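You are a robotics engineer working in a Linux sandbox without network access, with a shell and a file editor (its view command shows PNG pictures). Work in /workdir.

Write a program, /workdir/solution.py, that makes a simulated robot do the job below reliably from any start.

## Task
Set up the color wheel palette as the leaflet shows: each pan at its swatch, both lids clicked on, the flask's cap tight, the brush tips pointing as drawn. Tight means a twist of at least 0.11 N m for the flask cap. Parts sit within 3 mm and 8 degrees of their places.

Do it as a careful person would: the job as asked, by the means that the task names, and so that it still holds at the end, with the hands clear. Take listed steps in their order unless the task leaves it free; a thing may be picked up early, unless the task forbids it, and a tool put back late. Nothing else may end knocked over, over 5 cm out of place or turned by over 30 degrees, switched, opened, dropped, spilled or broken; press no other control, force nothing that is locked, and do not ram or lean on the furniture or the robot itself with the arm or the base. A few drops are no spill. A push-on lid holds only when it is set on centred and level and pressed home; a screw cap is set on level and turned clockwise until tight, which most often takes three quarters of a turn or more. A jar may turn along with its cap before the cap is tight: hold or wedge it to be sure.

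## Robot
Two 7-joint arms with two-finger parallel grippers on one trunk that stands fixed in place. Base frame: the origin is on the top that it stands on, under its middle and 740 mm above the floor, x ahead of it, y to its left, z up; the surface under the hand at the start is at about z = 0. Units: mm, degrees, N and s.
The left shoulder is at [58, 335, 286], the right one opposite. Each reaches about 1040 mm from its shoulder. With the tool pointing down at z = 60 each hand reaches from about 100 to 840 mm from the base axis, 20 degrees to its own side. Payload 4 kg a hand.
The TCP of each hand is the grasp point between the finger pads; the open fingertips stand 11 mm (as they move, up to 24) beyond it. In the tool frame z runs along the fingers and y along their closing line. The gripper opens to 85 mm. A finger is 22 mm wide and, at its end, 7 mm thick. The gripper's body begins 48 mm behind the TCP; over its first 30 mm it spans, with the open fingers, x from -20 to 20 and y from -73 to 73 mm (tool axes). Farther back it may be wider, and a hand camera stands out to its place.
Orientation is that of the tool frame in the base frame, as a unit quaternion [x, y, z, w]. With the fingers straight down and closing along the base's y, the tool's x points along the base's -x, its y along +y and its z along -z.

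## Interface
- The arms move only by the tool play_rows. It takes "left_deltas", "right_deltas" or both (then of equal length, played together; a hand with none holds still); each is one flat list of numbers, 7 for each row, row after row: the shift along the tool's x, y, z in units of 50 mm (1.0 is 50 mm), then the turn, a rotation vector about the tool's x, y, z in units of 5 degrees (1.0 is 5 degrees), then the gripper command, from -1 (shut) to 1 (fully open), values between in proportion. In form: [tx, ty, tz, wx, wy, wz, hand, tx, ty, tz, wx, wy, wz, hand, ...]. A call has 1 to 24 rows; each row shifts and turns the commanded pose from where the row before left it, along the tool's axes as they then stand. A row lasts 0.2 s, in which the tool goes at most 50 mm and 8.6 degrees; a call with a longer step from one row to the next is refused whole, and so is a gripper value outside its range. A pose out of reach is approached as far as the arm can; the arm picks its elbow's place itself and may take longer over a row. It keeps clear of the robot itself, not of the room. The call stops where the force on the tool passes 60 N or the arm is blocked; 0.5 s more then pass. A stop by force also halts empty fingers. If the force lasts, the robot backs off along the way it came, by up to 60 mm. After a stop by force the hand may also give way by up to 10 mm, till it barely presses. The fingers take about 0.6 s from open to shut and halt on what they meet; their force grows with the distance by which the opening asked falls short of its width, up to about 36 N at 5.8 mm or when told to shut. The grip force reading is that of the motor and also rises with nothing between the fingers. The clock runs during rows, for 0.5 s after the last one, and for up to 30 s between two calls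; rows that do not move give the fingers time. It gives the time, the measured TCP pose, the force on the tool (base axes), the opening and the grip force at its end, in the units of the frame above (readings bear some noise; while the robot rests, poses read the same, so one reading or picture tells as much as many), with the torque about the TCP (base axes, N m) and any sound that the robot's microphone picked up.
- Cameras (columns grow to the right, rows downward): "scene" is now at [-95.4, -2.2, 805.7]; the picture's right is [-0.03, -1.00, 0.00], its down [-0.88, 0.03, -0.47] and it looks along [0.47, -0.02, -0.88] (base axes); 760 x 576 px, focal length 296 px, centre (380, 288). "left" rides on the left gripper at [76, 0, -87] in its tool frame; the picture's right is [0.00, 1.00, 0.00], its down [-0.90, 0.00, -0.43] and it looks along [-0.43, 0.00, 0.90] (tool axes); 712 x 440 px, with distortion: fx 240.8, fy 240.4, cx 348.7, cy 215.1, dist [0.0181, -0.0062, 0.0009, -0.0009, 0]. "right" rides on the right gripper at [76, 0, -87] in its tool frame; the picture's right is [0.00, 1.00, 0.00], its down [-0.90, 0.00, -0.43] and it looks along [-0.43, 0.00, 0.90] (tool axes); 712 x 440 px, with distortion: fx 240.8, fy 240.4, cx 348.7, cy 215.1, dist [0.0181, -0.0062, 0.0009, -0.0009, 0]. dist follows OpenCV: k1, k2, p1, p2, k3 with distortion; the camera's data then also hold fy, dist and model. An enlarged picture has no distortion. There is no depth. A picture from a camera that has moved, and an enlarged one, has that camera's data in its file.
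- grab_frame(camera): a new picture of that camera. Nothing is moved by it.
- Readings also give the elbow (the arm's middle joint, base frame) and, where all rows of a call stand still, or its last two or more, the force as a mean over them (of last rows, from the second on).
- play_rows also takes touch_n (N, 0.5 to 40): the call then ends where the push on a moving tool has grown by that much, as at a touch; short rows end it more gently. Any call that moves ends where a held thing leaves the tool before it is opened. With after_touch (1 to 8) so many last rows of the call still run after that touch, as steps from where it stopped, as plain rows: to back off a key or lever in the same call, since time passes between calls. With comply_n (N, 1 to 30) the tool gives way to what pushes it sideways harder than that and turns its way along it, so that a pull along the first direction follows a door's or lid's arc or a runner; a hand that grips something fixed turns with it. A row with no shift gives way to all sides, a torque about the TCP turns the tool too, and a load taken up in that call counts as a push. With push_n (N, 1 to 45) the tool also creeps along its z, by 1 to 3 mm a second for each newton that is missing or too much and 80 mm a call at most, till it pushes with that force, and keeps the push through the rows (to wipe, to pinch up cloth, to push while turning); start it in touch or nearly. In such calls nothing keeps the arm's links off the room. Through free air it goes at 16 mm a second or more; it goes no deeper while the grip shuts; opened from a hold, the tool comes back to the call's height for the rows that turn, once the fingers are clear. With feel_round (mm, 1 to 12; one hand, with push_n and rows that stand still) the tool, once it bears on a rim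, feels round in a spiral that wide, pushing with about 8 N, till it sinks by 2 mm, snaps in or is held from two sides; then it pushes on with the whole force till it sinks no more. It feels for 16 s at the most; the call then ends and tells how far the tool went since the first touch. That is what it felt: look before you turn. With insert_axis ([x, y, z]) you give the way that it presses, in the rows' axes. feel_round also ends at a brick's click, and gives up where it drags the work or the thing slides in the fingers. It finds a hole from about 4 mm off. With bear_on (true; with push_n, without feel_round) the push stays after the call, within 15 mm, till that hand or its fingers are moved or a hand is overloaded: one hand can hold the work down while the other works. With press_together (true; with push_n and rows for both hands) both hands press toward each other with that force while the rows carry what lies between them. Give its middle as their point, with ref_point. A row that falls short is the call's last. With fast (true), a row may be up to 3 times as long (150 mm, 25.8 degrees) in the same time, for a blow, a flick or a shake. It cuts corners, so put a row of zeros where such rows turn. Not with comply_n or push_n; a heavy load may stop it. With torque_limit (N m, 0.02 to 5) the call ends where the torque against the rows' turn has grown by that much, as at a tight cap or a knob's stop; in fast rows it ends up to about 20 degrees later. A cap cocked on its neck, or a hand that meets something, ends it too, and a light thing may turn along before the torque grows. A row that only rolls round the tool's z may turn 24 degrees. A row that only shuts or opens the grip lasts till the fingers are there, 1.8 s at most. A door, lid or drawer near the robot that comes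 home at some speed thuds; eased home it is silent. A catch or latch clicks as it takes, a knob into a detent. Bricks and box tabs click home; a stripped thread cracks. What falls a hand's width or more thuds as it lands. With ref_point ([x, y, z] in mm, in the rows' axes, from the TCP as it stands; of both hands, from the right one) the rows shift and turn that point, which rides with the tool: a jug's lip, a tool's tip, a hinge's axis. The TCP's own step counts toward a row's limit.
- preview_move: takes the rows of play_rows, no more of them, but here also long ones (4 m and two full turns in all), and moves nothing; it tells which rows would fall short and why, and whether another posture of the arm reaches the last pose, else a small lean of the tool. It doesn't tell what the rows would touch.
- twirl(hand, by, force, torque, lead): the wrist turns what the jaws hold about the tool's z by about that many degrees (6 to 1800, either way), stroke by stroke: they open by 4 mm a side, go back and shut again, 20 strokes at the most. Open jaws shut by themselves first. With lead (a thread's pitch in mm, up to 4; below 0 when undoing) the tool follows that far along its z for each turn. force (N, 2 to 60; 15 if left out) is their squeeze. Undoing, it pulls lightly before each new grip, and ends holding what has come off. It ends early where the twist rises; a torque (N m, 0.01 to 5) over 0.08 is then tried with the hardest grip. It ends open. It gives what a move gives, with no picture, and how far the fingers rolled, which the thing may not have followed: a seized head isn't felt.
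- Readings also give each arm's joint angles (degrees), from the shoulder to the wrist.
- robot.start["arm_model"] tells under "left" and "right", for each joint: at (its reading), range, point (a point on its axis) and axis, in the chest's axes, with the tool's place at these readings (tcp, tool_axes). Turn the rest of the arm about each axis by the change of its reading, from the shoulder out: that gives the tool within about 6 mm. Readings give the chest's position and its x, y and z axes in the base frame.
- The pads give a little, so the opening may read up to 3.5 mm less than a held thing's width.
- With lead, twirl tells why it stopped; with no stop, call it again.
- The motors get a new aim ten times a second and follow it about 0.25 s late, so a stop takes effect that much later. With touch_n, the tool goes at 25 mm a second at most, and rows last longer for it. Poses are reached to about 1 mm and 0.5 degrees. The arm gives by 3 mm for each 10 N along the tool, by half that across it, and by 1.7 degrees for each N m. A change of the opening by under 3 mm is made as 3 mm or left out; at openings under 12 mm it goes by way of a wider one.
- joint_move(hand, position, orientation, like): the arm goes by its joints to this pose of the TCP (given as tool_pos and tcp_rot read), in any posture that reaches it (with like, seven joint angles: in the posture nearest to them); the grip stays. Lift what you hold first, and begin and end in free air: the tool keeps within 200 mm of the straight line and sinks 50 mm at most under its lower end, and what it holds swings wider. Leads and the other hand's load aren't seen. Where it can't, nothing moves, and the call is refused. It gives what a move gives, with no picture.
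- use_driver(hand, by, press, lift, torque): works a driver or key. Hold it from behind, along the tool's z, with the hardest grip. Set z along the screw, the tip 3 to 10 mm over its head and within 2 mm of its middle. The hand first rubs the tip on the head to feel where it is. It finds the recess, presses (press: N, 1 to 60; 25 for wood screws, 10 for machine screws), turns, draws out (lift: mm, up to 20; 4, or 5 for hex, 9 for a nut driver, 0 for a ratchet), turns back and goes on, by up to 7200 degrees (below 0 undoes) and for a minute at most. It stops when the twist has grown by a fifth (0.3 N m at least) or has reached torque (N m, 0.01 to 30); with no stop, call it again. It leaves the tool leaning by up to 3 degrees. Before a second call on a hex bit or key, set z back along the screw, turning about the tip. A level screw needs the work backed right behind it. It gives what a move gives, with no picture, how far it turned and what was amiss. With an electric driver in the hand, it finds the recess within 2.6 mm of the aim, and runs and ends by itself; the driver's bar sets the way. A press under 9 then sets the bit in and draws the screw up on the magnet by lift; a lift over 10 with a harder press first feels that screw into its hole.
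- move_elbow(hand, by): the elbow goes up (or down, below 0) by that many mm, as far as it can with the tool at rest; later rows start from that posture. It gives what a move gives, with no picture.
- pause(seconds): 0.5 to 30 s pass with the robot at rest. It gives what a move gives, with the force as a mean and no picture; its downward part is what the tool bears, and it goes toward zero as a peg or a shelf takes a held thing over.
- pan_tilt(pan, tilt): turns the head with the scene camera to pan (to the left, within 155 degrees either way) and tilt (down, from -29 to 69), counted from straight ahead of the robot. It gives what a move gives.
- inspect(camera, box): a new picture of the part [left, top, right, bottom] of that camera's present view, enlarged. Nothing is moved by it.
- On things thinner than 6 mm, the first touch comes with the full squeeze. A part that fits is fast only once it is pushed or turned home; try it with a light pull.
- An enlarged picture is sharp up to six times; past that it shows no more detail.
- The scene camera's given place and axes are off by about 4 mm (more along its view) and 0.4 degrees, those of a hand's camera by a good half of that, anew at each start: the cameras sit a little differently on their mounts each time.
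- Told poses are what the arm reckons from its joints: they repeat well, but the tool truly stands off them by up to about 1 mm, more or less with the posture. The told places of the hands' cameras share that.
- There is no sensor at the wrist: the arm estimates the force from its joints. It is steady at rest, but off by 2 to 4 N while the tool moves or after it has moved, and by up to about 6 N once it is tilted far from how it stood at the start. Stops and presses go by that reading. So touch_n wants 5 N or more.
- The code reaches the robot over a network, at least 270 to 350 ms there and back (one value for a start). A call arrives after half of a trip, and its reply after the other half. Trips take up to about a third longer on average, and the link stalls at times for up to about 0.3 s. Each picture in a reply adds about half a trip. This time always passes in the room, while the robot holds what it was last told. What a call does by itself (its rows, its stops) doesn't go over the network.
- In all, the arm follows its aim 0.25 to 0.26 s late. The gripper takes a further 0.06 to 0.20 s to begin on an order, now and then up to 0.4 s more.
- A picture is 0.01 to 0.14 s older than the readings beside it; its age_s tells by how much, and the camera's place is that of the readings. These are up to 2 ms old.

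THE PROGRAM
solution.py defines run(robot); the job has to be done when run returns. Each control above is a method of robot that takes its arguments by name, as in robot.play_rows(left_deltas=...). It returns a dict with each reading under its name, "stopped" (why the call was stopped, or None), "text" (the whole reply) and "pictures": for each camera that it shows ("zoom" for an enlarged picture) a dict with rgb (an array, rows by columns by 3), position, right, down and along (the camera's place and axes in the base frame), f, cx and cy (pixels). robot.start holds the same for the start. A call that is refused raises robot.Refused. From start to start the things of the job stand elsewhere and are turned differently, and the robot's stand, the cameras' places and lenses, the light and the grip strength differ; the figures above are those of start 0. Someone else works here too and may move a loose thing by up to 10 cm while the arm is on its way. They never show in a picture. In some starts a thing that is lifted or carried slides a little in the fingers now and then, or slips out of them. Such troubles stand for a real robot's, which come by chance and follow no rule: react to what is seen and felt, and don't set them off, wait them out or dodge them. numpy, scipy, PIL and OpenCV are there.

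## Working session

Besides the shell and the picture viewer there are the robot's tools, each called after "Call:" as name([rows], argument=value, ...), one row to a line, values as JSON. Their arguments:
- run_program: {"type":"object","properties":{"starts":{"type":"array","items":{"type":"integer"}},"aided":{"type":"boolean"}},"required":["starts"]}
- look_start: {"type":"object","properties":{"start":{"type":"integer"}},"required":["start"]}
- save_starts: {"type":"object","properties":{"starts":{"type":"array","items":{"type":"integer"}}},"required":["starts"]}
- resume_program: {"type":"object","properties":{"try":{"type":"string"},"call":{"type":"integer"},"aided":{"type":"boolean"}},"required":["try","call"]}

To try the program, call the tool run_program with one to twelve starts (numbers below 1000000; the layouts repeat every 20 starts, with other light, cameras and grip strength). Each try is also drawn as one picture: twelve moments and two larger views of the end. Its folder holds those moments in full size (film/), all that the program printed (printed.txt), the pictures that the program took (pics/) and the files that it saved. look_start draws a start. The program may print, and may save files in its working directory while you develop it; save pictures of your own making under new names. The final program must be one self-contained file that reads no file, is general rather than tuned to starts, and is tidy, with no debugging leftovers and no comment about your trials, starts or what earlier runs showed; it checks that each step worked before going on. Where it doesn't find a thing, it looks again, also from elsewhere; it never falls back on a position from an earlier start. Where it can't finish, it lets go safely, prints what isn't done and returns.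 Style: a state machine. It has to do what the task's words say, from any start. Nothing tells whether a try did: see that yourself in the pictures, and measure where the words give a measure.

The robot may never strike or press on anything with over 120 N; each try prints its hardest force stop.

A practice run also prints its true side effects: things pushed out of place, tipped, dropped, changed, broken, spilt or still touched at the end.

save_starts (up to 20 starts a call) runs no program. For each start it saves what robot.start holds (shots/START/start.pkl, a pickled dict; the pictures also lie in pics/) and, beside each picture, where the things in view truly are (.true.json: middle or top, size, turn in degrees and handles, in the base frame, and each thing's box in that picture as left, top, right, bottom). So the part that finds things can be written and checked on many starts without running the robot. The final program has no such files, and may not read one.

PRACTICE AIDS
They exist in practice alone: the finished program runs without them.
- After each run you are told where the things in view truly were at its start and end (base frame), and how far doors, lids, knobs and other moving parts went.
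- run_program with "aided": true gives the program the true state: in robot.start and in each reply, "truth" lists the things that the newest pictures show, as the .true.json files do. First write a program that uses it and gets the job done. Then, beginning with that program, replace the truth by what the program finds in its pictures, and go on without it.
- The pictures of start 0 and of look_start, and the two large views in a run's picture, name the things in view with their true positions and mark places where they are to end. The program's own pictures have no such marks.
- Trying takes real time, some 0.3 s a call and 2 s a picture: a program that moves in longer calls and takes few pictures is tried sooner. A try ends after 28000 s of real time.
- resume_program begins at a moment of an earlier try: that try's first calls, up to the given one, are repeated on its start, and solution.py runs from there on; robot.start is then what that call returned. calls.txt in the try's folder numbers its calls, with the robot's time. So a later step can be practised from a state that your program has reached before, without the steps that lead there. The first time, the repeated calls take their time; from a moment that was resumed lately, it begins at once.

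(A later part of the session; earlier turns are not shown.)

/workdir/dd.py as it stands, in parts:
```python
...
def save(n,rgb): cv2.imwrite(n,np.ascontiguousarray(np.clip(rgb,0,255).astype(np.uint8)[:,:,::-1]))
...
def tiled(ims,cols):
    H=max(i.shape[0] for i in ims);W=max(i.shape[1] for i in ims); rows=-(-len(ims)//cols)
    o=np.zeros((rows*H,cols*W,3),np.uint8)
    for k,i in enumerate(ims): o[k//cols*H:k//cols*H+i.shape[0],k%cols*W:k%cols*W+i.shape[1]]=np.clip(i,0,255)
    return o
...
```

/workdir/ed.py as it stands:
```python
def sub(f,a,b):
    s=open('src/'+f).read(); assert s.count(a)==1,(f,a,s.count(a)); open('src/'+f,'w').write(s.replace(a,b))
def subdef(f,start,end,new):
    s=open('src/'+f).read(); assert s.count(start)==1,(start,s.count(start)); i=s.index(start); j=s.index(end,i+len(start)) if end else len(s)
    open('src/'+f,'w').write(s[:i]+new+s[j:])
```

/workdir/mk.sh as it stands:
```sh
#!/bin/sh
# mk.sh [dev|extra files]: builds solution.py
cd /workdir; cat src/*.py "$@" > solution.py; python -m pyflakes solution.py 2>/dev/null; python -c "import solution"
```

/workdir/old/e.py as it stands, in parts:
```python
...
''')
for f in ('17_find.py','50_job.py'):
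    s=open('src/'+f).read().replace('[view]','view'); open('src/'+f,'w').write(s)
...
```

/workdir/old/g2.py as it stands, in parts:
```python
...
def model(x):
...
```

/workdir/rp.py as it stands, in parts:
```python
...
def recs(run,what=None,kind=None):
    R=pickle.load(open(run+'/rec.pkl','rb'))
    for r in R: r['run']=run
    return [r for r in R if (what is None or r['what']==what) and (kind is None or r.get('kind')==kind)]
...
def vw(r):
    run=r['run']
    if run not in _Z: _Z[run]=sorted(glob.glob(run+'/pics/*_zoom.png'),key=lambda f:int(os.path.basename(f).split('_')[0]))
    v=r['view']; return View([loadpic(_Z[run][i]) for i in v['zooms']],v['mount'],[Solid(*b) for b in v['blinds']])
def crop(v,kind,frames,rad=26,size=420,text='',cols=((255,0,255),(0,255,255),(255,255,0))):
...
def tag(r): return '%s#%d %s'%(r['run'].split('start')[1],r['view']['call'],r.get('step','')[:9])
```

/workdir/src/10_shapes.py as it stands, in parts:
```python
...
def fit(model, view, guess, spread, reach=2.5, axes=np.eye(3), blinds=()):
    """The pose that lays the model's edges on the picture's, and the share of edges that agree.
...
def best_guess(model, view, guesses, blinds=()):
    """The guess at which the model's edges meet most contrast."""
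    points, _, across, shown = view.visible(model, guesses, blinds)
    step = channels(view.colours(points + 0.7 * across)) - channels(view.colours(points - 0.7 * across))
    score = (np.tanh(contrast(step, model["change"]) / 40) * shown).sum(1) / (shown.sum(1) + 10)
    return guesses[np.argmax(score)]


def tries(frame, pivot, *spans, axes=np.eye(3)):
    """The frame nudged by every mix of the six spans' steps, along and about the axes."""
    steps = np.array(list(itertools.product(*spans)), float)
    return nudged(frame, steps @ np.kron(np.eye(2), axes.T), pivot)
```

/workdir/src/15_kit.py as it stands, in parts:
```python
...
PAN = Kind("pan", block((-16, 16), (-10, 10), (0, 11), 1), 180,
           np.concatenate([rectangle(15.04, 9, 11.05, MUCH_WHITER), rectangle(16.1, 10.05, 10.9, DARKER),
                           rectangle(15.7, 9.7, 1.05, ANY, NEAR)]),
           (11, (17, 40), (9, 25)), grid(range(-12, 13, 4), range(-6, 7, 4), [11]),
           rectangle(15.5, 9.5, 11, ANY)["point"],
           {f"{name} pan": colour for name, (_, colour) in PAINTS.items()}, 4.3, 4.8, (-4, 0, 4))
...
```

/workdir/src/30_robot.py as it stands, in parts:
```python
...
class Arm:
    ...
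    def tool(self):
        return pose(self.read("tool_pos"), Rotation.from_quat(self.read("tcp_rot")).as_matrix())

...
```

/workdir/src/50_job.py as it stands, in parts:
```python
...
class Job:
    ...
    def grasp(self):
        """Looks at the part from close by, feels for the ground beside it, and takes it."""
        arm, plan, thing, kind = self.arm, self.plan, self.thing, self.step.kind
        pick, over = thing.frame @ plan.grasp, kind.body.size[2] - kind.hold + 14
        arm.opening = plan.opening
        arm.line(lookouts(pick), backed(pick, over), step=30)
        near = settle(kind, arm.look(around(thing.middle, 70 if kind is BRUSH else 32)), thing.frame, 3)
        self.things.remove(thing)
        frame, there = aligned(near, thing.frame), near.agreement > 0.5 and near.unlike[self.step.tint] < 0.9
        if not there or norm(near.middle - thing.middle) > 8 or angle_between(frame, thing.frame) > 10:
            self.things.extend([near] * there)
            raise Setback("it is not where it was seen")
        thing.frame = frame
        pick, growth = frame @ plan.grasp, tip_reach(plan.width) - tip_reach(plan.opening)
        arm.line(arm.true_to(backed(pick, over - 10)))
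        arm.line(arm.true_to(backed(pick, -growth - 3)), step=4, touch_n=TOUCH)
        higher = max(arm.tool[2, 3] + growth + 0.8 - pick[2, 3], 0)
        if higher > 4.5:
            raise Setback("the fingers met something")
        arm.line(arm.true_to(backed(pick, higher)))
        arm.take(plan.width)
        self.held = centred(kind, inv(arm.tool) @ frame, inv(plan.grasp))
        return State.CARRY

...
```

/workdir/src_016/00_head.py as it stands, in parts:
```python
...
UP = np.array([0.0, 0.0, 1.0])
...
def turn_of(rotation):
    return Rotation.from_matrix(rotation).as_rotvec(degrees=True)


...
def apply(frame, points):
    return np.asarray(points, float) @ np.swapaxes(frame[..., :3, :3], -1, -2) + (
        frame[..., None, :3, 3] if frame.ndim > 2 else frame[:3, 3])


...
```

```bash
cd /workdir && cat dev.py lg.py rp.py dd.py
```

```text
# ================= dev hooks (never part of the final file)
import time as _time, pickle as _pickle, os as _os
np.set_printoptions(precision=2, suppress=True, linewidth=200)
_LOG = None; _T0 = _time.time(); _N = [0]; _JOB = [None]; _TRUTH = {}
def L(*a):
    global _LOG
    if _LOG is None: _LOG = open('log.txt', 'w')
    print(*a, file=_LOG, flush=True)
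def P(f): return '%s r%s' % (f[:3, 3].round(2), turn_of(f[:3, :3]).round(1))
def PY(f): return '%s yaw %.1f tilt %.1f' % (f[:3, 3].round(2), yaw_of(f), tilt_of(f))
class _R:
    def __init__(s, r): s.r = r; s.start = r.start; s.Refused = r.Refused
    def __getattr__(s, name):
        def call(**k):
            _N[0] += 1
            try: o = getattr(s.r, name)(**k)
            except s.r.Refused as e:
                L('   #%d %s REFUSED %s' % (_N[0], name, e)); raise
            if name in ('inspect', 'grab_frame'):
                _TRUTH['now'] = o.get('truth') or []
                L('   #%d %s %s %s' % (_N[0], name, k.get('camera'), k.get('box'))); return o
            h = k.get('hand') or ('left' if 'left_deltas' in k else 'right')
            if name == 'twirl': L('   keys', [k for k in o if not k.startswith(('left', 'right'))], repr(o.get('fingers rolled')))
            extra = [l for l in o['text'].split('\n') if not l.startswith(('left_', 'right_', 'chest', 'head', 'clock')) and 'joints allow' not in l]
            L('   #%d %s %s n%d %s p%s F%s w%.1f t%.0f %s' % (_N[0], name, h[0], len(k.get(h + '_deltas', [])) // 7, {a: b for a, b in k.items() if a in ('touch_n', 'push_n')} or '',
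              o[h + '_tool_pos'], o[h + '_contact_force'], o[h + '_width'], o['clock'], ' | '.join(extra)[:400]))
            return o
        return call
def _truth(thing):
    best = None
    for t in _TRUTH.get('now', []):
        d = thing.middle - t['centre']
        if norm(d) < 25 and (best is None or norm(d) < norm(best[1])): best = (t['name'], d)
    return 'vs %s %s' % (best[0][:10], best[1].round(1)) if best else ''
def _wrap(owner, name, after=None, before=None):
    f = getattr(owner, name) if owner else globals()[name]
    def g(*a, **k):
        if before: before(*a, **k)
        o = f(*a, **k)
        if after: after(o, *a, **k)
        return o
    if owner: setattr(owner, name, g)
    else: globals()[name] = g
for _s in State:
    if hasattr(Job, _s.name.lower()):
        _wrap(Job, _s.name.lower(), before=lambda job, _s=_s: L('== %s %s (real %.0f cpu %.0f)' % (_s.name, job.step.name if job.step else '', _time.time() - _T0, _time.process_time())))
_wrap(Job, 'count', before=lambda job, st, tr: L('!! SETBACK', st.name, tr))
_wrap(None, 'lens_mount', lambda o, *a: L('  mount', P(o[0]), 'wheel', PY(o[1]), 'miss %.2f' % o[2]))
_wrap(None, 'find_wheel', lambda o, *a: L('  find_wheel', None if o is None else PY(o)))
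_wrap(None, 'plan_move', lambda o, arms, th, *a: L('  plan', o.arm.side, 'thing', PY(th.frame), 'agr %.2f odd %.2f' % (th.agreement, th.oddness), _truth(th), 'lean %.0f w %.0f/%.0f spin %.0f h %.0f' % (np.degrees(np.arcsin(o.grasp[2, 0])), o.width, o.opening, o.spin, o.height), 'q', o.posture.round()))
_wrap(None, 'aligned', lambda o, th, fr: L('  near', PY(th.frame), 'agr %.2f odd %.2f' % (th.agreement, th.oddness), 'moved', (o - fr)[:3, 3].round(1), '%.1f' % angle_between(o, fr), _truth(th)))
_wrap(None, 'gripped', lambda o, kind, view, guess, tool, width: L('  held', (inv(tool) @ o[0])[:3, 3].round(2), 'dr', turn_of((inv(tool) @ o[0] @ inv(guess) @ tool)[:3, :3]).round(1), 'd', (inv(tool) @ o[0] - inv(tool) @ guess)[:3, 3].round(2), 'agr %.2f' % o[1]))
_fit = fit
def fit(model, views, guess, spread, *a, **k):
    o = _fit(model, views, guess, spread, *a, **k)
    if model is WHEEL: L('  wheel', PY(o[0]), 'agr %.2f' % o[1])
    return o
_wrap(Job, 'sight_held', lambda o, job: L('  off seat', P(inv(job.seat_of(job.step) @ job.plan.twist) @ job.arm.tool @ job.held)))
_wrap(Job, 'height_of_held', lambda o, job: L('  down', P(inv(job.seat_of(job.step) @ job.plan.twist) @ job.arm.tool @ job.held)))
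_wrap(Job, 'sits', lambda o, job, step, view, *a: L('  sits', step.name, o[1], PY(inv(job.seat_of(step)) @ o[0].frame), 'agr %.2f unlike %.2f' % (o[0].agreement, o[0].unlike[step.tint])))
_wrap(Job, 'take_stock', lambda o, job, view: L('  stock', len(job.things), ' '.join('%s%s%.1f' % (min(t.unlike, key=t.unlike.get)[:4], t.middle.round().astype(int), t.merit) for t in job.things if view.sees(t.middle[None])[0]).replace('  ', ' ')))
_REC = []; _ZOOMS = [0]
def _looked(view, cam, frame, points, tiles=(1, 1), blinds=()):
    n = tiles[0] * tiles[1]
    view.rec = dict(zooms=list(range(_ZOOMS[0], _ZOOMS[0] + n)), mount=cam.mount, blinds=[(b.frame, b.size, b.corner) for b in blinds], truth=_TRUTH.get('now'), call=_N[0])
    _ZOOMS[0] += n
_wrap(Camera, 'look', _looked)
_wrap(None, 'gripped', lambda o, kind, view, guess, tool, width: _REC.append(dict(what='held', kind=kind.name, view=view.rec, guess=guess, tool=tool, out=o, step=_JOB[0].step.name)))
_wrap(Job, 'run', before=lambda job: _JOB.__setitem__(0, job))
_wrap(Job, 'sits', lambda o, job, step, view, *a: _REC.append(dict(what='sits', kind=step.kind.name, view=view.rec, seat=job.seat_of(step), out=(o[0].frame, o[0].agreement), step=step.name, wheel=job.wheel, placed=[(b.frame, b.size, b.corner) for b in job.placed(step, step.under)])))
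_wrap(Job, 'take_stock', lambda o, job, view: _REC.append(dict(what='stock', view=view.rec, wheel=job.wheel, things=[(t.kind.name, t.frame) for t in job.things])))
_settle = settle
def settle(kind, view, near, scope=1, *a, **k):
    o = _settle(kind, view, near, scope, *a, **k)
    if scope == 3: _REC.append(dict(what='near', kind=kind.name, view=view.rec, guess=near, out=(o.frame, o.agreement), step=_JOB[0].step.name))
    return o
_run = run
def run(robot):
    try: _run(_R(robot))
    finally: _pickle.dump(_REC, open('rec.pkl', 'wb')); L('END real %.0f cpu %.0f' % (_time.time() - _T0, _time.process_time()))
"""lg.py run step-name [from-state]: the log of one step"""
import sys,re,glob
run=glob.glob('runs/'+sys.argv[1]+'*')[0]; name=sys.argv[2]; on=False; n=0
states=sys.argv[3].split(',') if len(sys.argv)>3 else None
for l in open(run+'/log.txt'):
    if l.startswith('=='): on=(name in l) and (states is None or l.split()[1] in states)
    if on and not l.startswith('  stock') and ' inspect ' not in l:
        l=re.sub(r'\s+',' ',l.rstrip()).replace('stopped in row','stop row').replace('; the commanded pose is now the measured one','').replace('play_rows ','').replace("the force on the tool changed by as much as was asked","TOUCH").split("; the commanded")[0]
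        print(l[:230])
"""dev: replay of recorded views"""
from dd import *
import sys
for f in sorted(glob.glob('src/*.py')): exec(open(f).read())
KN={k.name:k for k in KINDS}
_Z={}
def recs(run,what=None,kind=None):
    R=pickle.load(open(run+'/rec.pkl','rb'))
    for r in R: r['run']=run
    return [r for r in R if (what is None or r['what']==what) and (kind is None or r.get('kind')==kind)]
def allrecs(pre,what=None,kind=None): return [r for run in sorted(glob.glob('runs/'+pre+'*')) if os.path.exists(run+'/rec.pkl') for r in recs(run,what,kind)]
def vw(r):
    run=r['run']
    if run not in _Z: _Z[run]=sorted(glob.glob(run+'/pics/*_zoom.png'),key=lambda f:int(os.path.basename(f).split('_')[0]))
    v=r['view']; return View([loadpic(_Z[run][i]) for i in v['zooms']],v['mount'],[Solid(*b) for b in v['blinds']])
def crop(v,kind,frames,rad=26,size=420,text='',cols=((255,0,255),(0,255,255),(255,255,0))):
    c=apply(frames[0],UP*kind.body.size[2]/2); u=v.project(c); sc=size/(2*rad/v.grain(c))
    im=cv2.warpAffine(v.rgb,np.array([[sc,0,size/2-sc*u[0]],[0,sc,size/2-sc*u[1]]]),(size,size),flags=cv2.INTER_CUBIC)
    for f,col in zip(frames,cols):
        if col is None: continue
        P,_,_,sh=v.visible(kind.model,f)
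        for p in (v.project(P[sh])-u)*sc+size/2: cv2.circle(im,tuple(np.round(p*16).astype(int)),20,col,-1,cv2.LINE_AA,4)
    cv2.putText(im,text,(4,16),0,.5,(0,0,0),3); cv2.putText(im,text,(4,16),0,.5,(255,255,255),1)
    return im
def tag(r): return '%s#%d %s'%(r['run'].split('start')[1],r['view']['call'],r.get('step','')[:9])
"""dev: load the survey collections"""
import glob,json,pickle,cv2,numpy as np,os
np.set_printoptions(precision=2,suppress=True,linewidth=170)
def loadpic(png):
    d=json.load(open(png[:-4]+'.json')); d['rgb']=cv2.imread(png)[:,:,::-1].copy(); return d
def save(n,rgb): cv2.imwrite(n,np.ascontiguousarray(np.clip(rgb,0,255).astype(np.uint8)[:,:,::-1]))
RUNS=sorted(glob.glob('runs/010_*')+glob.glob('runs/011_*'))
def survey(run):
    F=sorted(glob.glob(run+'/pics/*_zoom.png')); o=pickle.load(open(run+'/c1.pkl','rb')); out={}; i=0; truth={}
    for k,v in o.items():
        out[k]=[loadpic(f) for f in F[i:i+len(v)]]; i+=len(v)
        for z in v:
            for t in (z['truth'] or []):
                key=(t['name'],round(t['centre'][0]/10),round(t['centre'][1]/10)); truth[key]=t
    return out,list(truth.values())
def tiled(ims,cols):
    H=max(i.shape[0] for i in ims);W=max(i.shape[1] for i in ims); rows=-(-len(ims)//cols)
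    o=np.zeros((rows*H,cols*W,3),np.uint8)
    for k,i in enumerate(ims): o[k//cols*H:k//cols*H+i.shape[0],k%cols*W:k%cols*W+i.shape[1]]=np.clip(i,0,255)
    return o
def mosaic(ps):
    f=ps[0]['f']; x0=min(-p['cx'] for p in ps); y0=min(-p['cy'] for p in ps)
    x1=max(p['rgb'].shape[1]-p['cx'] for p in ps); y1=max(p['rgb'].shape[0]-p['cy'] for p in ps)
    o=np.zeros((int(y1-y0),int(x1-x0),3),np.uint8)
    for p in ps: cv2.warpAffine(p['rgb'],np.float32([[1,0,-p['cx']-x0],[0,1,-p['cy']-y0]]),o.shape[1::-1],o,borderMode=cv2.BORDER_TRANSPARENT)
    return dict(ps[0],rgb=o,cx=-x0,cy=-y0)
```

```bash
cd /workdir && python - <<'E'
from ed import *
sub('50_job.py','self.things.extend([near] * there)','self.things += [near] if there else []')
E
./mk.sh dev.py; ls runs | tail -15; python lg.py 017_start16 "umber pan" 2>/dev/null | head -120 || ls runs/017*
```

```text
016_start6
016_start7
016_start8
016_start9
017_start10
017_start11
017_start12
017_start13
017_start14
017_start15
017_start16
017_start17
017_start18
017_start19
017_start8
== APPROACH umber pan (real 261 cpu 26)
 plan left thing [211.02 306.38 3.86] yaw 25.7 tilt 0.0 agr 1.00 odd 0.03 vs umber whol [ 0. 0.4 -2.6] lean 20 w 20/34 spin 64 h 50 q [-63. 57. -97. 125. 38. 79. 98.]
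 #288 l n3 p[384.7, 101.7, 163.2] F[0.2, 1.3, -1.5] w27.7 t455
 #289 l n1 p[384.6, 101.7, 163.7] F[0.1, 1.2, -1.2] w85.3 t456
 #290 joint_move l n0 p[260.9, 330.4, 163.6] F[0.7, -0.9, 0.0] w85.3 t468
 plan left thing [212.09 306.04 5.07] yaw 25.5 tilt 0.0 agr 1.00 odd 0.03 vs umber whol [ 1.1 0. -1.4] lean 20 w 20/34 spin 64 h 50 q [-63. 56. -97. 125. 38. 79. 99.]
== GRASP umber pan (real 267 cpu 26)
 #292 l n5 p[226.2, 312.2, 56.0] F[0.5, 1.3, -0.5] w34.6 t471
 near [212.13 306.26 5.61] yaw 25.5 tilt 0.0 agr 1.00 odd 0.05 moved [0. 0.2 0.5] 0.0 vs umber whol [ 1.1 0.3 -0.9]
 #294 l n1 p[223.7, 311.7, 46.8] F[-0.6, 1.0, 0.3] w34.6 t473
 #295 l n4 {'touch_n': 7.0} p[218.6, 309.2, 31.9] F[1.2, 0.7, 0.1] w34.6 t474
 #296 l n1 p[219.2, 310.1, 35.4] F[-0.1, 0.4, -1.0] w34.6 t476
 #297 l n1 p[219.3, 310.0, 35.3] F[-0.3, 0.4, -1.1] w20.2 t477
== CARRY umber pan (real 270 cpu 26)
 #298 l n4 p[218.8, 310.2, 79.3] F[0.1, 0.6, -1.2] w20.2 t479
 #299 l n14 p[340.7, 118.7, 81.1] F[-0.1, 0.4, -1.3] w20.2 t482
== SEAT umber pan (real 273 cpu 26)
 held [-1.66 -1.14 27.13] dr [-0. -6.4 -0.1] d [ 0.83 -1.14 -3.53] agr 0.98
 wheel [341.46 22.65 22.73] yaw 0.0 tilt 0.1 agr 0.92
 off seat [ 0.33 -0.57 32.2 ] r[-0.2 -6.1 -0. ]
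!! SETBACK SEAT it has slid too far in the fingers
== RECOVER umber pan (real 274 cpu 26)
 #301 l n1 p[340.8, 117.8, 81.0] F[-0.3, -0.1, -1.3] w20.2 t484
 #302 l n14 p[219.5, 309.6, 79.4] F[0.3, 0.6, -1.1] w20.2 t488
 #303 l n19 {'touch_n': 7.0} p[219.8, 308.8, 32.5] F[0.9, 1.0, 0.9] w20.2 t492 stop row 18 (left hand): TOUCH
 #304 l n1 p[219.9, 308.8, 32.5] F[0.9, 1.1, 0.1] w27.7 t494
 #305 l n4 p[219.6, 309.1, 162.6] F[-0.6, 0.7, -1.2] w27.7 t496
 #306 l n1 p[219.7, 308.8, 162.3] F[-0.9, 0.7, -1.1] w85.3 t497
== SEARCH umber pan (real 281 cpu 26)
 #307 joint_move l n0 p[300.2, 350.0, 219.8] F[-0.8, -0.7, -0.4] w85.3 t501
 find_wheel None
== CHOOSE umber pan (real 285 cpu 27)
== APPROACH umber pan (real 285 cpu 27)
 plan left thing [212.47 304.81 3.65] yaw 25.5 tilt 0.0 agr 1.00 odd 0.01 vs umber whol [ 0.5 -0.2 -2.9] lean -20 w 20/34 spin -115 h 50 q [-62. 36. -77. 125. 24. 65. -57.]
 #312 joint_move l n0 p[262.6, 329.2, 163.9] F[-0.9, 0.4, 0.1] w85.3 t514
 plan left thing [212.66 305.06 5.24] yaw 25.5 tilt 0.3 agr 1.00 odd 0.03 vs umber whol [ 0.6 0. -1.3] lean -20 w 20/34 spin -115 h 50 q [-63. 36. -78. 125. 24. 65. -57.]
== GRASP umber pan (real 290 cpu 27)
 #314 l n5 p[226.1, 311.5, 55.8] F[-0.3, 0.8, -0.3] w34.6 t517
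 near [212.34 305.04 5.49] yaw 25.5 tilt 0.0 agr 1.00 odd 0.05 moved [-0.3 -0. 0.3] 0.3 vs umber whol [ 0.3 0. -1. ]
 #316 l n1 p[223.4, 310.3, 45.7] F[-0.6, 1.3, 0.1] w34.6 t518
 #317 l n4 {'touch_n': 7.0} p[218.7, 308.3, 31.6] F[0.8, 1.4, 0.6] w34.6 t520
 #318 l n1 p[220.0, 308.0, 35.3] F[-0.7, 0.4, -2.0] w34.6 t521
 #319 l n1 p[220.1, 308.1, 35.3] F[-0.8, 0.0, -1.2] w20.2 t522
== CARRY umber pan (real 293 cpu 27)
 #320 l n4 p[219.6, 308.5, 79.1] F[-0.2, 0.8, -0.7] w20.2 t524
 #321 l n24 p[341.6, 102.4, 78.3] F[-0.6, 0.9, -1.1] w19.4 t530
== SEAT umber pan (real 297 cpu 27)
 held [-9.22 -0.12 38.12] dr [ 0. -30.3 0.3] d [-11.57 -0.12 7.25] agr 0.67
 wheel [341.4 23.63 22.8 ] yaw 0.1 tilt 0.2 agr 0.99
 off seat [-12.6 0.45 22.78] r[-0.4 30.4 -0.5]
 #323 l n5 p[340.9, 109.2, 73.4] F[0.0, 0.9, -0.3] w19.4 t532
 #324 l n3 p[340.9, 109.2, 69.0] F[-0.1, 0.3, 0.2] w19.4 t534
 held [-9.97 -0.08 38.13] dr [-0. 1.1 0.2] d [-0.76 0.04 0.02] agr 0.53
 wheel [341.2 23.32 22.65] yaw 0.1 tilt 0.1 agr 0.97
 off seat [-1.1 0.01 6.93] r[ 0.1 -0.8 -0.2]
 #326 l n1 p[340.9, 107.7, 73.1] F[-0.2, 1.1, -0.4] w19.4 t535
 #327 l n3 p[340.7, 107.5, 69.1] F[0.2, 0.5, -0.4] w19.4 t537
 held [-9.82 -0.26 38.16] dr [ 0. -0.1 0.2] d [ 0.16 -0.18 0.03] agr 0.53
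 wheel [341.32 23.05 22.75] yaw 0.1 tilt 0.1 agr 0.97
 off seat [-0.19 -0.51 6.99] r[-0.4 0.3 0.1]
 #329 l n10 {'touch_n': 7.0} p[341.2, 107.2, 55.0] F[0.1, 0.3, 0.2] w19.4 t540
 down [ 0.13 -0.03 -7.11] r[-0.4 0.3 0.1]
 down [ 0.13 -0.03 -7.11] r[-0.4 0.3 0.1]
 #330 l n1 p[340.8, 107.6, 69.1] F[0.6, 0.3, -1.1] w19.4 t541
 held [-9.25 -0.17 38.13] dr [0. 0.5 0.1] d [ 0.56 0.09 -0.03] agr 0.55
 wheel [341.38 23.09 22.69] yaw 0.1 tilt 0.1 agr 0.97
 off seat [ 0.3 -0.43 7.18] r[-0.2 -0.2 -0. ]
 #332 l n10 {'touch_n': 7.0} p[341.1, 107.3, 54.3] F[0.6, 0.5, 0.1] w19.4 t545
 down [ 0.29 -0.15 -7.59] r[-0.2 0.2 -0. ]
 down [ 0.29 -0.15 -7.59] r[-0.2 0.2 -0. ]
 #333 l n1 p[342.2, 107.5, 68.8] F[-0.1, 0.2, -2.4] w19.4 t546
 held [-9.68 0.11 38.11] dr [ 0.1 -0.1 0.1] d [-0.43 0.28 -0.02] agr 0.54
 wheel [341.36 23.29 22.78] yaw 0.1 tilt 0.1 agr 0.98
 off seat [-0.15 0.69 6.78] r[-0.1 0.4 -0.1]
 #335 l n10 {'touch_n': 7.0} p[340.9, 107.2, 54.3] F[0.2, -0.2, 2.3] w19.4 t550 stop row 10 (left hand): TOUCH
 down [ 0.12 -0.68 -7.71] r[-0.2 0.4 -0.1]
 down [ 0.12 -0.68 -7.71] r[-0.2 0.4 -0.1]
 #336 l n1 p[341.2, 107.2, 70.0] F[0.7, 0.0, -1.0] w19.4 t551
 held [-9.29 -0.08 38.12] dr [0. 0.4 0.1] d [ 0.39 -0.19 0.01] agr 0.54
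 wheel [341.18 23.19 22.56] yaw 0.0 tilt 0.1 agr 0.98
 off seat [ 0.38 -0.05 8.24] r[-0.1 0.1 -0.2]
 #338 l n10 {'touch_n': 7.0} p[340.7, 107.4, 55.2] F[0.0, -0.8, -0.3] w19.4 t554
 down [ 0.59 -0.67 -6.59] r[-0.2 -0.5 0.3]
 down [ 0.59 -0.67 -6.59] r[-0.2 -0.5 0.3]
 #339 l n1 p[341.1, 107.4, 69.5] F[-0.2, 1.5, -1.3] w19.4 t556
 held [-9.36 0. 38.06] dr [ 0.1 -0.3 0.1] d [-0.07 0.08 -0.06] agr 0.53
 wheel [341.22 23.14 22.72] yaw 0.1 tilt 0.1 agr 0.97
 off seat [ 0.34 -0.22 7.61] r[ 0. -0.1 0.2]
 #341 l n10 {'touch_n': 7.0} p[340.8, 107.6, 55.5] F[0.2, 0.6, -0.7] w19.4 t559
 down [ 0.27 -0.53 -6.4 ] r[ 0. -0.2 0.2]
 down [ 0.27 -0.53 -6.4 ] r[ 0. -0.2 0.2]
 #342 l n1 p[341.4, 107.8, 69.0] F[0.0, 0.6, -1.4] w19.4 t560
 held [-9.54 0.42 37.91] dr [ 0. -0.2 0.1] d [-0.18 0.42 -0.15] agr 0.55
 wheel [341.27 23.19 22.76] yaw 0.1 tilt 0.1 agr 0.98
 off seat [-0.2 -0.39 7.19] r[0.1 0.1 0.2]
 #344 l n10 {'touch_n': 7.0} p[341.0, 107.1, 54.8] F[0.0, 0.1, -0.2] w19.4 t564
 down [ 0.63 -0.9 -7.02] r[-0.1 -0.1 0.1]
 down [ 0.63 -0.9 -7.02] r[-0.1 -0.1 0.1]
 #345 l n1 p[341.0, 107.4, 69.0] F[0.9, -0.4, -1.2] w19.4 t565
 held [-9.18 0.01 37.99] dr [0.1 0.2 0.1] d [ 0.36 -0.41 0.08] agr 0.54
 wheel [341.29 23.15 22.57] yaw 0.1 tilt 0.1 agr 0.97
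 off seat [ 0.62 -0.4 7.34] r[ 0.2 -0.3 0. ]
 #347 l n10 {'touch_n': 7.0} p[341.3, 106.7, 57.5] F[0.1, 0.2, -0.8] w19.4 t568 stop row 10 (left hand): TOUCH
 down [ 1.34 -0.23 -4.16] r[-0. -0.3 0. ]
 down [ 1.34 -0.23 -4.16] r[-0. -0.3 0. ]
 #348 l n1 p[342.0, 107.7, 69.8] F[0.9, 0.5, -1.1] w19.4 t570
 held [-9.21 0.82 37.94] dr [ 0.1 0.1 -0. ] d [-0.02 0.82 -0.05] agr 0.51
 wheel [341.16 23.2 22.41] yaw 0.1 tilt 0.1 agr 0.98
 off seat [ 0.3 -0.11 8.35] r[ 0.2 -0.3 0.1]
 #350 l n10 {'touch_n': 7.0} p[341.5, 107.3, 55.6] F[-0.4, -0.1, -0.2] w19.4 t573
 down [ 0.44 -0.68 -5.82] r[0.1 0.1 0. ]
 down [ 0.44 -0.68 -5.82] r[0.1 0.1 0. ]
 #351 l n1 p[341.7, 107.7, 69.7] F[0.0, 0.6, -2.0] w19.4 t574
!! SETBACK SEAT it does not go into its seat
== RECOVER umber pan (real 324 cpu 30)
 #352 l n1 p[341.8, 107.4, 79.5] F[-0.5, 0.9, -2.2] w19.4 t575
 #353 l n24 p[219.3, 308.4, 79.1] F[1.7, -0.8, 0.1] w19.4 t581
 #354 l n19 {'touch_n': 7.0} p[219.6, 308.4, 32.5] F[0.4, 0.5, 1.4] w19.4 t585 stop row 18 (left hand): TOUCH
 #355 l n1 p[219.5, 308.5, 32.5] F[0.0, 0.9, 0.5] w27.7 t586
 #356 l n4 p[218.9, 307.6, 162.1] F[0.0, 1.5, -1.5] w27.7 t588
```

```bash
cd /workdir && cat > b1.py <<'E'
from rp import *
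R=[r for r in recs('runs/017_start16','held') if r['step']=='umber pan']
ims=[]
for r in R[:4]:
    v=vw(r); print(r['view']['call'],r['out'][1])
    ims.append(crop(v,PAN,[r['guess'],r['out'][0]],rad=34,size=440,text=tag(r),cols=(None,None)))
    ims.append(crop(v,PAN,[r['guess'],r['out'][0]],rad=34,size=440,text=tag(r)))
save('v/d5.png',tiled(ims[:6],2))
E
python b1.py
```

```text
300 0.9819698846513552
322 0.6666666666666666
325 0.5332990946858112
328 0.5334783740472475
```

View /workdir/v/d5.png

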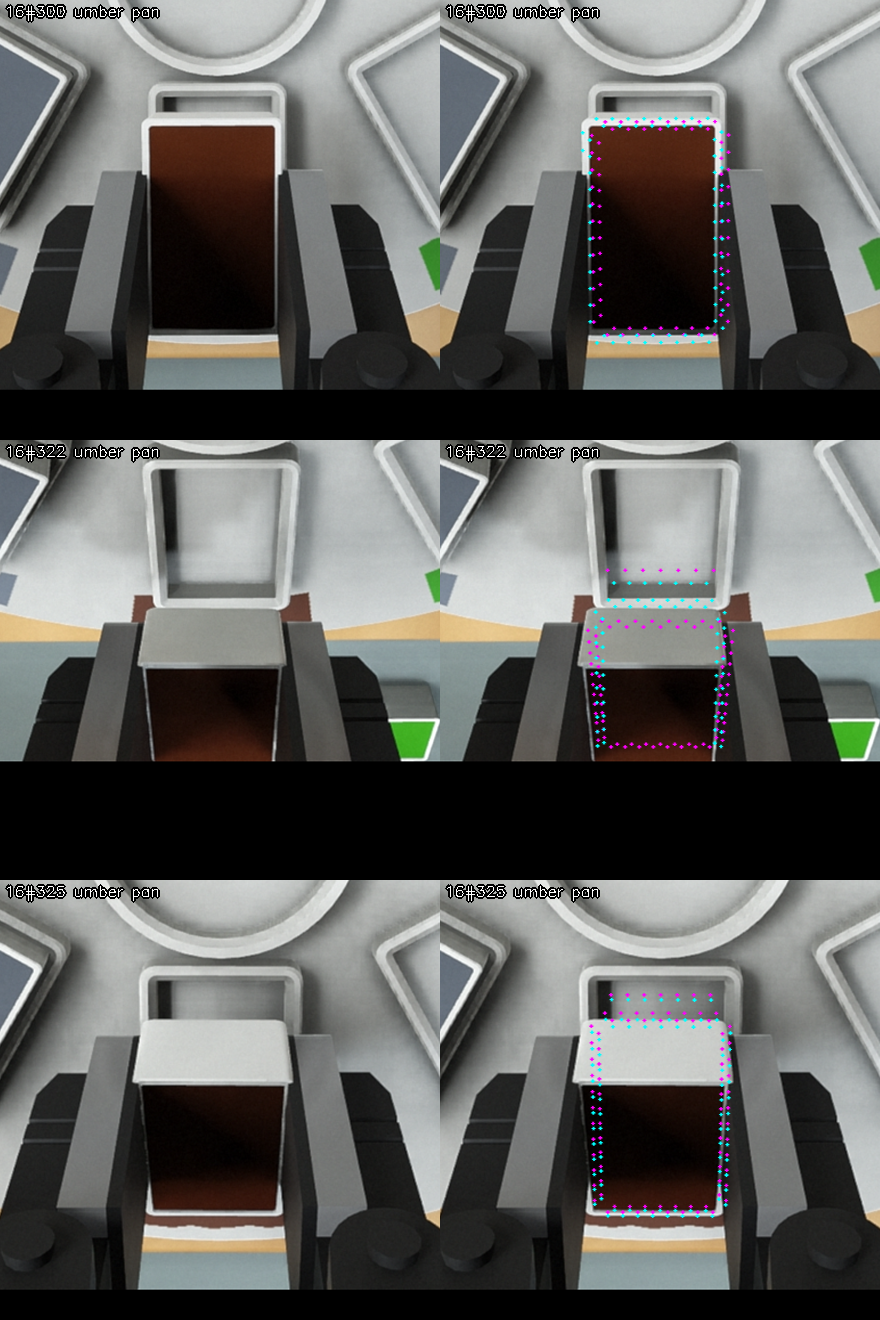

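```bash
cd /workdir && cat > b1.py <<'E'
from rp import *
R=[r for r in recs('runs/017_start16','held') if r['step']=='umber pan']
ims=[]
g0=inv(R[1]['tool'])@R[1]['guess']
for r in R[1:3]:
    v=vw(r); tool=r['tool']; guess=tool@g0; axes=tool[:3,:3]
    x, y, _ = apply(inv(tool) @ guess, PAN.model["point"]).T
    res=[]
    for rot in range(-50,51,10):
        G=tries(guess, apply(tool, UP * 20), np.arange(-20, 20.1, 1), [0], np.arange(-10, 12.1, 1.5), [0],[rot],[0],axes=axes)
        f,a=fit(PAN.model,v,best_guess(PAN.model,v,G),(2,1,3,1,5,1),1.5,axes)
        print(rot,'%.2f'%a,(inv(tool)@f-g0)[:3,3].round(1),turn_of((inv(tool)@f@inv(g0))[:3,:3]).round(1))
        res.append((a,f))
    a,f=max(res,key=lambda x:x[0])
    ims.append(crop(v,PAN,[guess,f],rad=34,size=440,text=tag(r)))
save('v/d5.png',tiled(ims[:6],2))
E
python b1.py; python lg.py 017_start16 "lemon pan" | head -40; grep -c SETBACK runs/017_start16/log.txt; grep "  held" runs/017_start16/log.txt | awk '{print}' | cut -c1-130 | head -70
```

```text
-50 0.40 [-16.9  -0.2   7.4] [ -0.  -49.2   0.3]
-40 0.35 [-14.4  -0.3   7. ] [ -0.  -39.8   0.2]
-30 0.56 [-12.6  -0.2   9.2] [ -0.  -30.4   0.1]
-20 0.57 [16.1  0.1  0.6] [ -0.1 -22.1  -0.2]
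-10 0.54 [18.9  0.1  1.3] [ -0.  -12.   -0.3]
0 0.41 [17.1  0.1  2.8] [0.  0.9 0. ]
10 0.45 [20.   0.1  1.7] [0.1 6.9 0.1]
20 0.54 [22.9  0.1  0.1] [ 0.4 18.5  0.9]
30 0.44 [18.8 -0.1  3. ] [ 0.7 28.4  1.1]
40 0.47 [12.8  0.2  7.6] [-0.2 39.7  0.2]
50 0.29 [ 21.4  -0.2 -10.3] [ 0.1 50.1  0. ]
-50 0.39 [-16.4  -0.4   4.6] [ -0.1 -49.8   0.8]
-40 0.63 [  2.5   0.1 -10.2] [ -0.1 -38.3  -0.1]
-30 0.45 [-12.9  -0.3   7.9] [  0.  -29.8   0.5]
-20 0.48 [-16.3   0.1  11.5] [  0.1 -17.1   0.4]
-10 0.60 [-17.1   0.1  11.2] [-0.1 -8.   0.1]
0 0.41 [ 9.8 -0.2 -1.9] [ 0.2 -2.6  0.4]
10 0.47 [15.2 -0.1 -2.4] [-0.1 10.9  0.1]
20 0.35 [20.3  0.1 -6.9] [ 0.2 18.6  0.4]
30 0.25 [18.6  0.  -4.5] [ 0.2 30.3  0.3]
40 0.41 [-12.2  -0.8 -14.3] [-0.4 42.  -0.2]
50 0.44 [27.7  0.  -7.4] [ 0.2 48.8  0.3]
== APPROACH lemon pan (real 104 cpu 14)
 plan left thing [303.17 247.2 5.24] yaw 4.0 tilt 0.0 agr 1.00 odd 0.02 vs lemon whol [ 1.2 0.2 -1.3] lean -0 w 20/34 spin -4 h 50 q [-45. 30. -85. 130. 37. 54. -68.]
 #82 l n3 p[424.3, -25.7, 162.3] F[0.2, 1.3, 0.1] w26.6 t140
 #83 l n1 p[424.4, -25.8, 161.6] F[0.0, 1.3, 0.9] w85.3 t142
 #84 joint_move l n0 p[303.0, 247.1, 163.9] F[1.2, 0.5, 0.0] w85.3 t146
 plan left thing [303.16 246.95 5.25] yaw 4.0 tilt 0.0 agr 1.00 odd 0.03 vs lemon whol [ 1.2 -0.1 -1.3] lean -0 w 20/34 spin -4 h 50 q [-45. 30. -85. 130. 37. 54. -68.]
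== GRASP lemon pan (real 108 cpu 15)
 #86 l n5 p[303.6, 248.3, 54.5] F[-0.9, -0.1, -0.2] w33.8 t149
 near [302.68 247.12 5.36] yaw 3.9 tilt 0.0 agr 1.00 odd 0.07 moved [-0.5 0.2 0.1] 0.1 vs lemon whol [ 0.7 0.1 -1.1]
 #88 l n1 p[302.2, 246.8, 44.6] F[0.7, 0.3, 1.3] w33.8 t150
 #89 l n4 {'touch_n': 7.0} p[302.2, 247.2, 29.9] F[0.4, 1.1, 0.8] w33.8 t152
 #90 l n1 p[303.2, 247.4, 34.1] F[-0.1, 0.6, -0.6] w33.8 t153
 #91 l n1 p[303.2, 247.2, 33.9] F[-0.1, 0.5, -0.4] w20.2 t155
== CARRY lemon pan (real 111 cpu 15)
 #92 l n4 p[302.9, 246.9, 77.7] F[-0.1, 1.3, 0.2] w20.2 t156
 #93 l n11 p[428.5, 23.9, 76.0] F[0.7, 1.3, -0.8] w19.4 t160
== SEAT lemon pan (real 113 cpu 15)
 held [-1.62 -0.28 25.67] dr [-0.1 -0.3 0.4] d [-1.04 -0.28 -2.87] agr 1.00
 wheel [340.99 23.26 22.52] yaw -0.0 tilt 0.0 agr 0.98
 off seat [-2.02 1.21 27.83] r[ 0.5 0.2 -0.1]
 #95 l n1 p[430.0, 23.4, 58.5] F[-0.5, 0.3, 1.3] w19.4 t161
 #96 l n2 p[430.7, 22.2, 55.8] F[-0.7, -0.4, 1.1] w19.4 t162
 held [-1.36 -0.64 25.36] dr [ 0. 0.4 -0.2] d [ 0.27 -0.36 -0.31] agr 1.00
 wheel [340.77 23.1 22.77] yaw 0.1 tilt 0.0 agr 0.94
 off seat [ 0.66 -0.31 7.7 ] r[ 0.3 -0.2 0. ]
 #98 l n10 {'touch_n': 7.0} p[430.5, 22.2, 52.1] F[-0.9, -0.4, 0.7] w19.4 t165 stop row 5 (left hand): TOUCH
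 down [ 0.21 -0.31 4.01] r[0.3 0.3 0. ]
 #99 l n6 {'touch_n': 9.0} p[430.1, 23.3, 52.3] F[-0.9, 0.0, 1.8] w19.4 t167 stop row 6 (left hand): TOUCH
 down [-0.19 0.79 4.21] r[0.3 0.3 0. ]
 #100 l n1 p[430.1, 23.0, 55.2] F[0.0, 0.1, -0.6] w19.4 t168
 held [-0.59 -0.39 25.35] dr [ 0. 0.3 -0.1] d [ 0.77 0.25 -0.01] agr 1.00
 wheel [341.07 22.96 22.74] yaw 0.2 tilt 0.0 agr 0.94
 off seat [0.28 0.32 7.16] r[ 0.3 -0. 0.1]
 #102 l n10 {'touch_n': 7.0} p[430.5, 22.6, 52.2] F[-0.5, -0.1, 0.0] w19.4 t171 stop row 7 (left hand): TOUCH
 down [ 0.69 -0.28 4.16] r[-0.1 -0. -0.4]
 #103 l n6 {'touch_n': 9.0} p[430.5, 22.4, 52.2] F[0.0, -0.2, 0.8] w19.4 t173 stop row 5 (left hand): TOUCH
 down [ 0.69 -0.48 4.16] r[-0.1 -0. -0.4]
 #104 l n1 p[430.2, 22.7, 55.6] F[-0.2, 0.1, -0.5] w19.4 t174
 held [-0.82 -0.44 25.42] dr [-0. 0.1 -0. ] d [-0.23 -0.04 0.07] agr 1.00
 wheel [340.95 23.02 22.58] yaw 0.2 tilt 0.0 agr 0.94
3
  held [ 0.45 -0.82 27.83] dr [-0.  -1.4 -0.1] d [-0.33 -0.82 -0.78] agr 0.90
  held [ 0.79 -1.17 27.43] dr [-0.   0.4  0. ] d [ 0.35 -0.35 -0.4 ] agr 0.98
  held [-0.25 -0.95 28.03] dr [ 0.   0.5 -0.4] d [-0.95 -0.95 -0.17] agr 0.86
  held [-0.22 -1.1  27.85] dr [-0.  -0.1 -0. ] d [ 0.03 -0.16 -0.18] agr 0.92
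  held [ 1.62 -0.93 30.57] dr [-0.   0.2 -0. ] d [-0.11 -0.93 -0.12] agr 0.86
  held [ 1.92 -0.69 30.59] dr [0.  0.2 0.1] d [0.3  0.25 0.02] agr 0.97
  held [-1.62 -0.28 25.67] dr [-0.1 -0.3  0.4] d [-1.04 -0.28 -2.87] agr 1.00
  held [-1.36 -0.64 25.36] dr [ 0.   0.4 -0.2] d [ 0.27 -0.36 -0.31] agr 1.00
  held [-0.59 -0.39 25.35] dr [ 0.   0.3 -0.1] d [ 0.77  0.25 -0.01] agr 1.00
  held [-0.82 -0.44 25.42] dr [-0.   0.1 -0. ] d [-0.23 -0.04  0.07] agr 1.00
  held [-1.08 -0.22 25.23] dr [-0.  -0.2  0. ] d [-0.26  0.22 -0.19] agr 1.00
  held [-0.53 -0.21 25.25] dr [ 0.   0.2 -0.1] d [0.55 0.01 0.02] agr 1.00
  held [-0.71 -0.6  25.23] dr [-0.  0.  0.] d [-0.18 -0.39 -0.02] agr 1.00
  held [-1.22 -0.23 25.05] dr [-0.  -0.1 -0.1] d [-0.51  0.36 -0.18] agr 1.00
  held [-0.7  -0.14 25.29] dr [-0.   0.1  0. ] d [0.52 0.09 0.24] agr 1.00
  held [-0.99  0.05 25.14] dr [-0.  -0.1  0. ] d [-0.29  0.19 -0.15] agr 1.00
  held [-0.56  0.14 28.43] dr [-0.  -0.6  0. ] d [-0.38  0.14 -0.25] agr 0.99
  held [-0.37  0.51 28.45] dr [-0.1  0.6 -0. ] d [0.18 0.36 0.02] agr 1.00
  held [-1.45  0.79 28.91] dr [-0.1 -0.2  0.2] d [-0.98  0.79 -0.05] agr 0.97
  held [-1.97  0.62 28.68] dr [-0.  -0.2 -0.2] d [-0.52 -0.16 -0.23] agr 1.00
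  held [ 0.29  0.47 28.46] dr [ 0.1  0.2 -0. ] d [0.02 0.47 0.06] agr 0.98
  held [ 0.02  0.35 28.2 ] dr [ 0.  -0.1 -0. ] d [-0.27 -0.12 -0.26] agr 1.00
  held [-1.17 -0.89 29.2 ] dr [ 0.1 -0.3 -0. ] d [-0.4  -0.89  0.02] agr 1.00
  held [-0.91 -0.12 29.03] dr [0. 0. 0.] d [ 0.26  0.78 -0.17] agr 1.00
  held [-0.56 -0.28 29.34] dr [-0.   0.4  0. ] d [ 0.35 -0.17  0.31] agr 1.00
  held [ 0.21 -1.04 28.86] dr [ 0.1  0.4 -0.4] d [ 0.4  -1.04  0.16] agr 0.86
  held [-0.27 -0.76 28.91] dr [ 0.1 -0.2  0.2] d [-0.48  0.28  0.05] agr 0.92
  held [ 0.52  0.62 28.82] dr [ 0.   0.3 -0.4] d [0.37 0.62 0.36] agr 0.93
  held [-0.57  0.1  28.63] dr [-0.1 -0.1  0.2] d [-1.09 -0.51 -0.19] agr 0.97
  held [-0.04  0.27 28.38] dr [-0.1  0.   0.1] d [ 0.53  0.17 -0.25] agr 0.96
  held [-1.01  0.5  27.69] dr [ 0.1 -0.  -0.1] d [-0.19  0.5  -0.  ] agr 0.83
  held [-1.15  0.74 27.68] dr [ 0.1  0.1 -0. ] d [-0.14  0.24 -0.01] agr 0.84
  held [-1.66 -1.14 27.13] dr [-0.  -6.4 -0.1] d [ 0.83 -1.14 -3.53] agr 0.98
  held [-9.22 -0.12 38.12] dr [  0.  -30.3   0.3] d [-11.57  -0.12   7.25] agr 0.67
  held [-9.97 -0.08 38.13] dr [-0.   1.1  0.2] d [-0.76  0.04  0.02] agr 0.53
  held [-9.82 -0.26 38.16] dr [ 0.  -0.1  0.2] d [ 0.16 -0.18  0.03] agr 0.53
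  held [-9.25 -0.17 38.13] dr [0.  0.5 0.1] d [ 0.56  0.09 -0.03] agr 0.55
  held [-9.68  0.11 38.11] dr [ 0.1 -0.1  0.1] d [-0.43  0.28 -0.02] agr 0.54
  held [-9.29 -0.08 38.12] dr [0.  0.4 0.1] d [ 0.39 -0.19  0.01] agr 0.54
  held [-9.36  0.   38.06] dr [ 0.1 -0.3  0.1] d [-0.07  0.08 -0.06] agr 0.53
  held [-9.54  0.42 37.91] dr [ 0.  -0.2  0.1] d [-0.18  0.42 -0.15] agr 0.55
  held [-9.18  0.01 37.99] dr [0.1 0.2 0.1] d [ 0.36 -0.41  0.08] agr 0.54
  held [-9.21  0.82 37.94] dr [ 0.1  0.1 -0. ] d [-0.02  0.82 -0.05] agr 0.51
  held [-2.95 -0.9  31.42] dr [ 0.  -1.  -0.1] d [ 0.06 -0.9  -0.15] agr 0.83
  held [-2.41 -0.84 31.95] dr [-0.1  1.2  0.1] d [0.54 0.06 0.54] agr 0.97
  held [-1.27 -1.02 28.39] dr [-0.   0.2 -0.1] d [-0.5  -1.02 -0.13] agr 0.96
  held [-1.42 -0.9  28.14] dr [-0.  -0.4  0. ] d [-0.15  0.12 -0.25] agr 0.93
  held [-8.27 -0.14 39.84] dr [-0.   0.2 -0. ] d [ 0.27 -0.14 -0.25] agr 0.90
  held [-8.14 -0.28 40.06] dr [-0.   0.2 -0. ] d [ 0.13 -0.14  0.22] agr 0.94
  held [-5.79 -0.79 39.24] dr [-0.1  0.  -0. ] d [ 0.7  -0.79  0.56] agr 1.00
  held [-6.07 -0.8  38.82] dr [0.1 0.1 0. ] d [-0.28 -0.01 -0.43] agr 0.98
  held [-0.81  0.16 28.18] dr [-0.1 -2.8 -0. ] d [-0.11  0.16 -0.51] agr 0.93
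  held [-0.14  0.08 27.99] dr [-0.1 -0.2 -0. ] d [ 0.67 -0.08 -0.2 ] agr 0.96
  held [-0.34  0.74 29.57] dr [-0.1 -0.  -0. ] d [-0.39  0.74 -0.33] agr 0.96
  held [-0.34  0.46 29.44] dr [-0.  0.  0.] d [ 0.   -0.28 -0.13] agr 0.94
  held [ 0.1   0.59 49.74] dr [-0.3  0.5  0.4] d [-0.23  0.59 -0.19] agr 0.95
  held [-0.01  0.88 49.97] dr [ 0.  -0.5  0.1] d [-0.11  0.29  0.22] agr 0.84
  held [ 0.12 -0.61 26.75] dr [ 0.1 -0.3  0. ] d [-0.25 -0.61 -0.71] agr 0.95
  held [ 0.   -0.57 26.61] dr [0.1 0.2 0. ] d [-0.12  0.03 -0.14] agr 0.95
  held [ 0.26 -0.4  26.53] dr [ 0.1 -0.   0. ] d [ 0.26  0.17 -0.07] agr 0.95
  held [ 0.92  0.07 19.49] dr [-0.   0.1  0.3] d [1.09 0.07 0.16] agr 0.95
  held [ 0.21 -0.42 19.66] dr [-0.  -0.2  0.2] d [-0.71 -0.49  0.17] agr 0.93
  held [-1.35 -0.73 19.09] dr [-0.  -0.2  0.3] d [-1.49 -0.73 -0.04] agr 1.00
  held [-1.43 -0.51 19.  ] dr [-0.  -0.5 -0.1] d [-0.08  0.22 -0.09] agr 1.00Exception ignored on flushing sys.stdout:
BrokenPipeError: [Errno 32] Broken pipe
```

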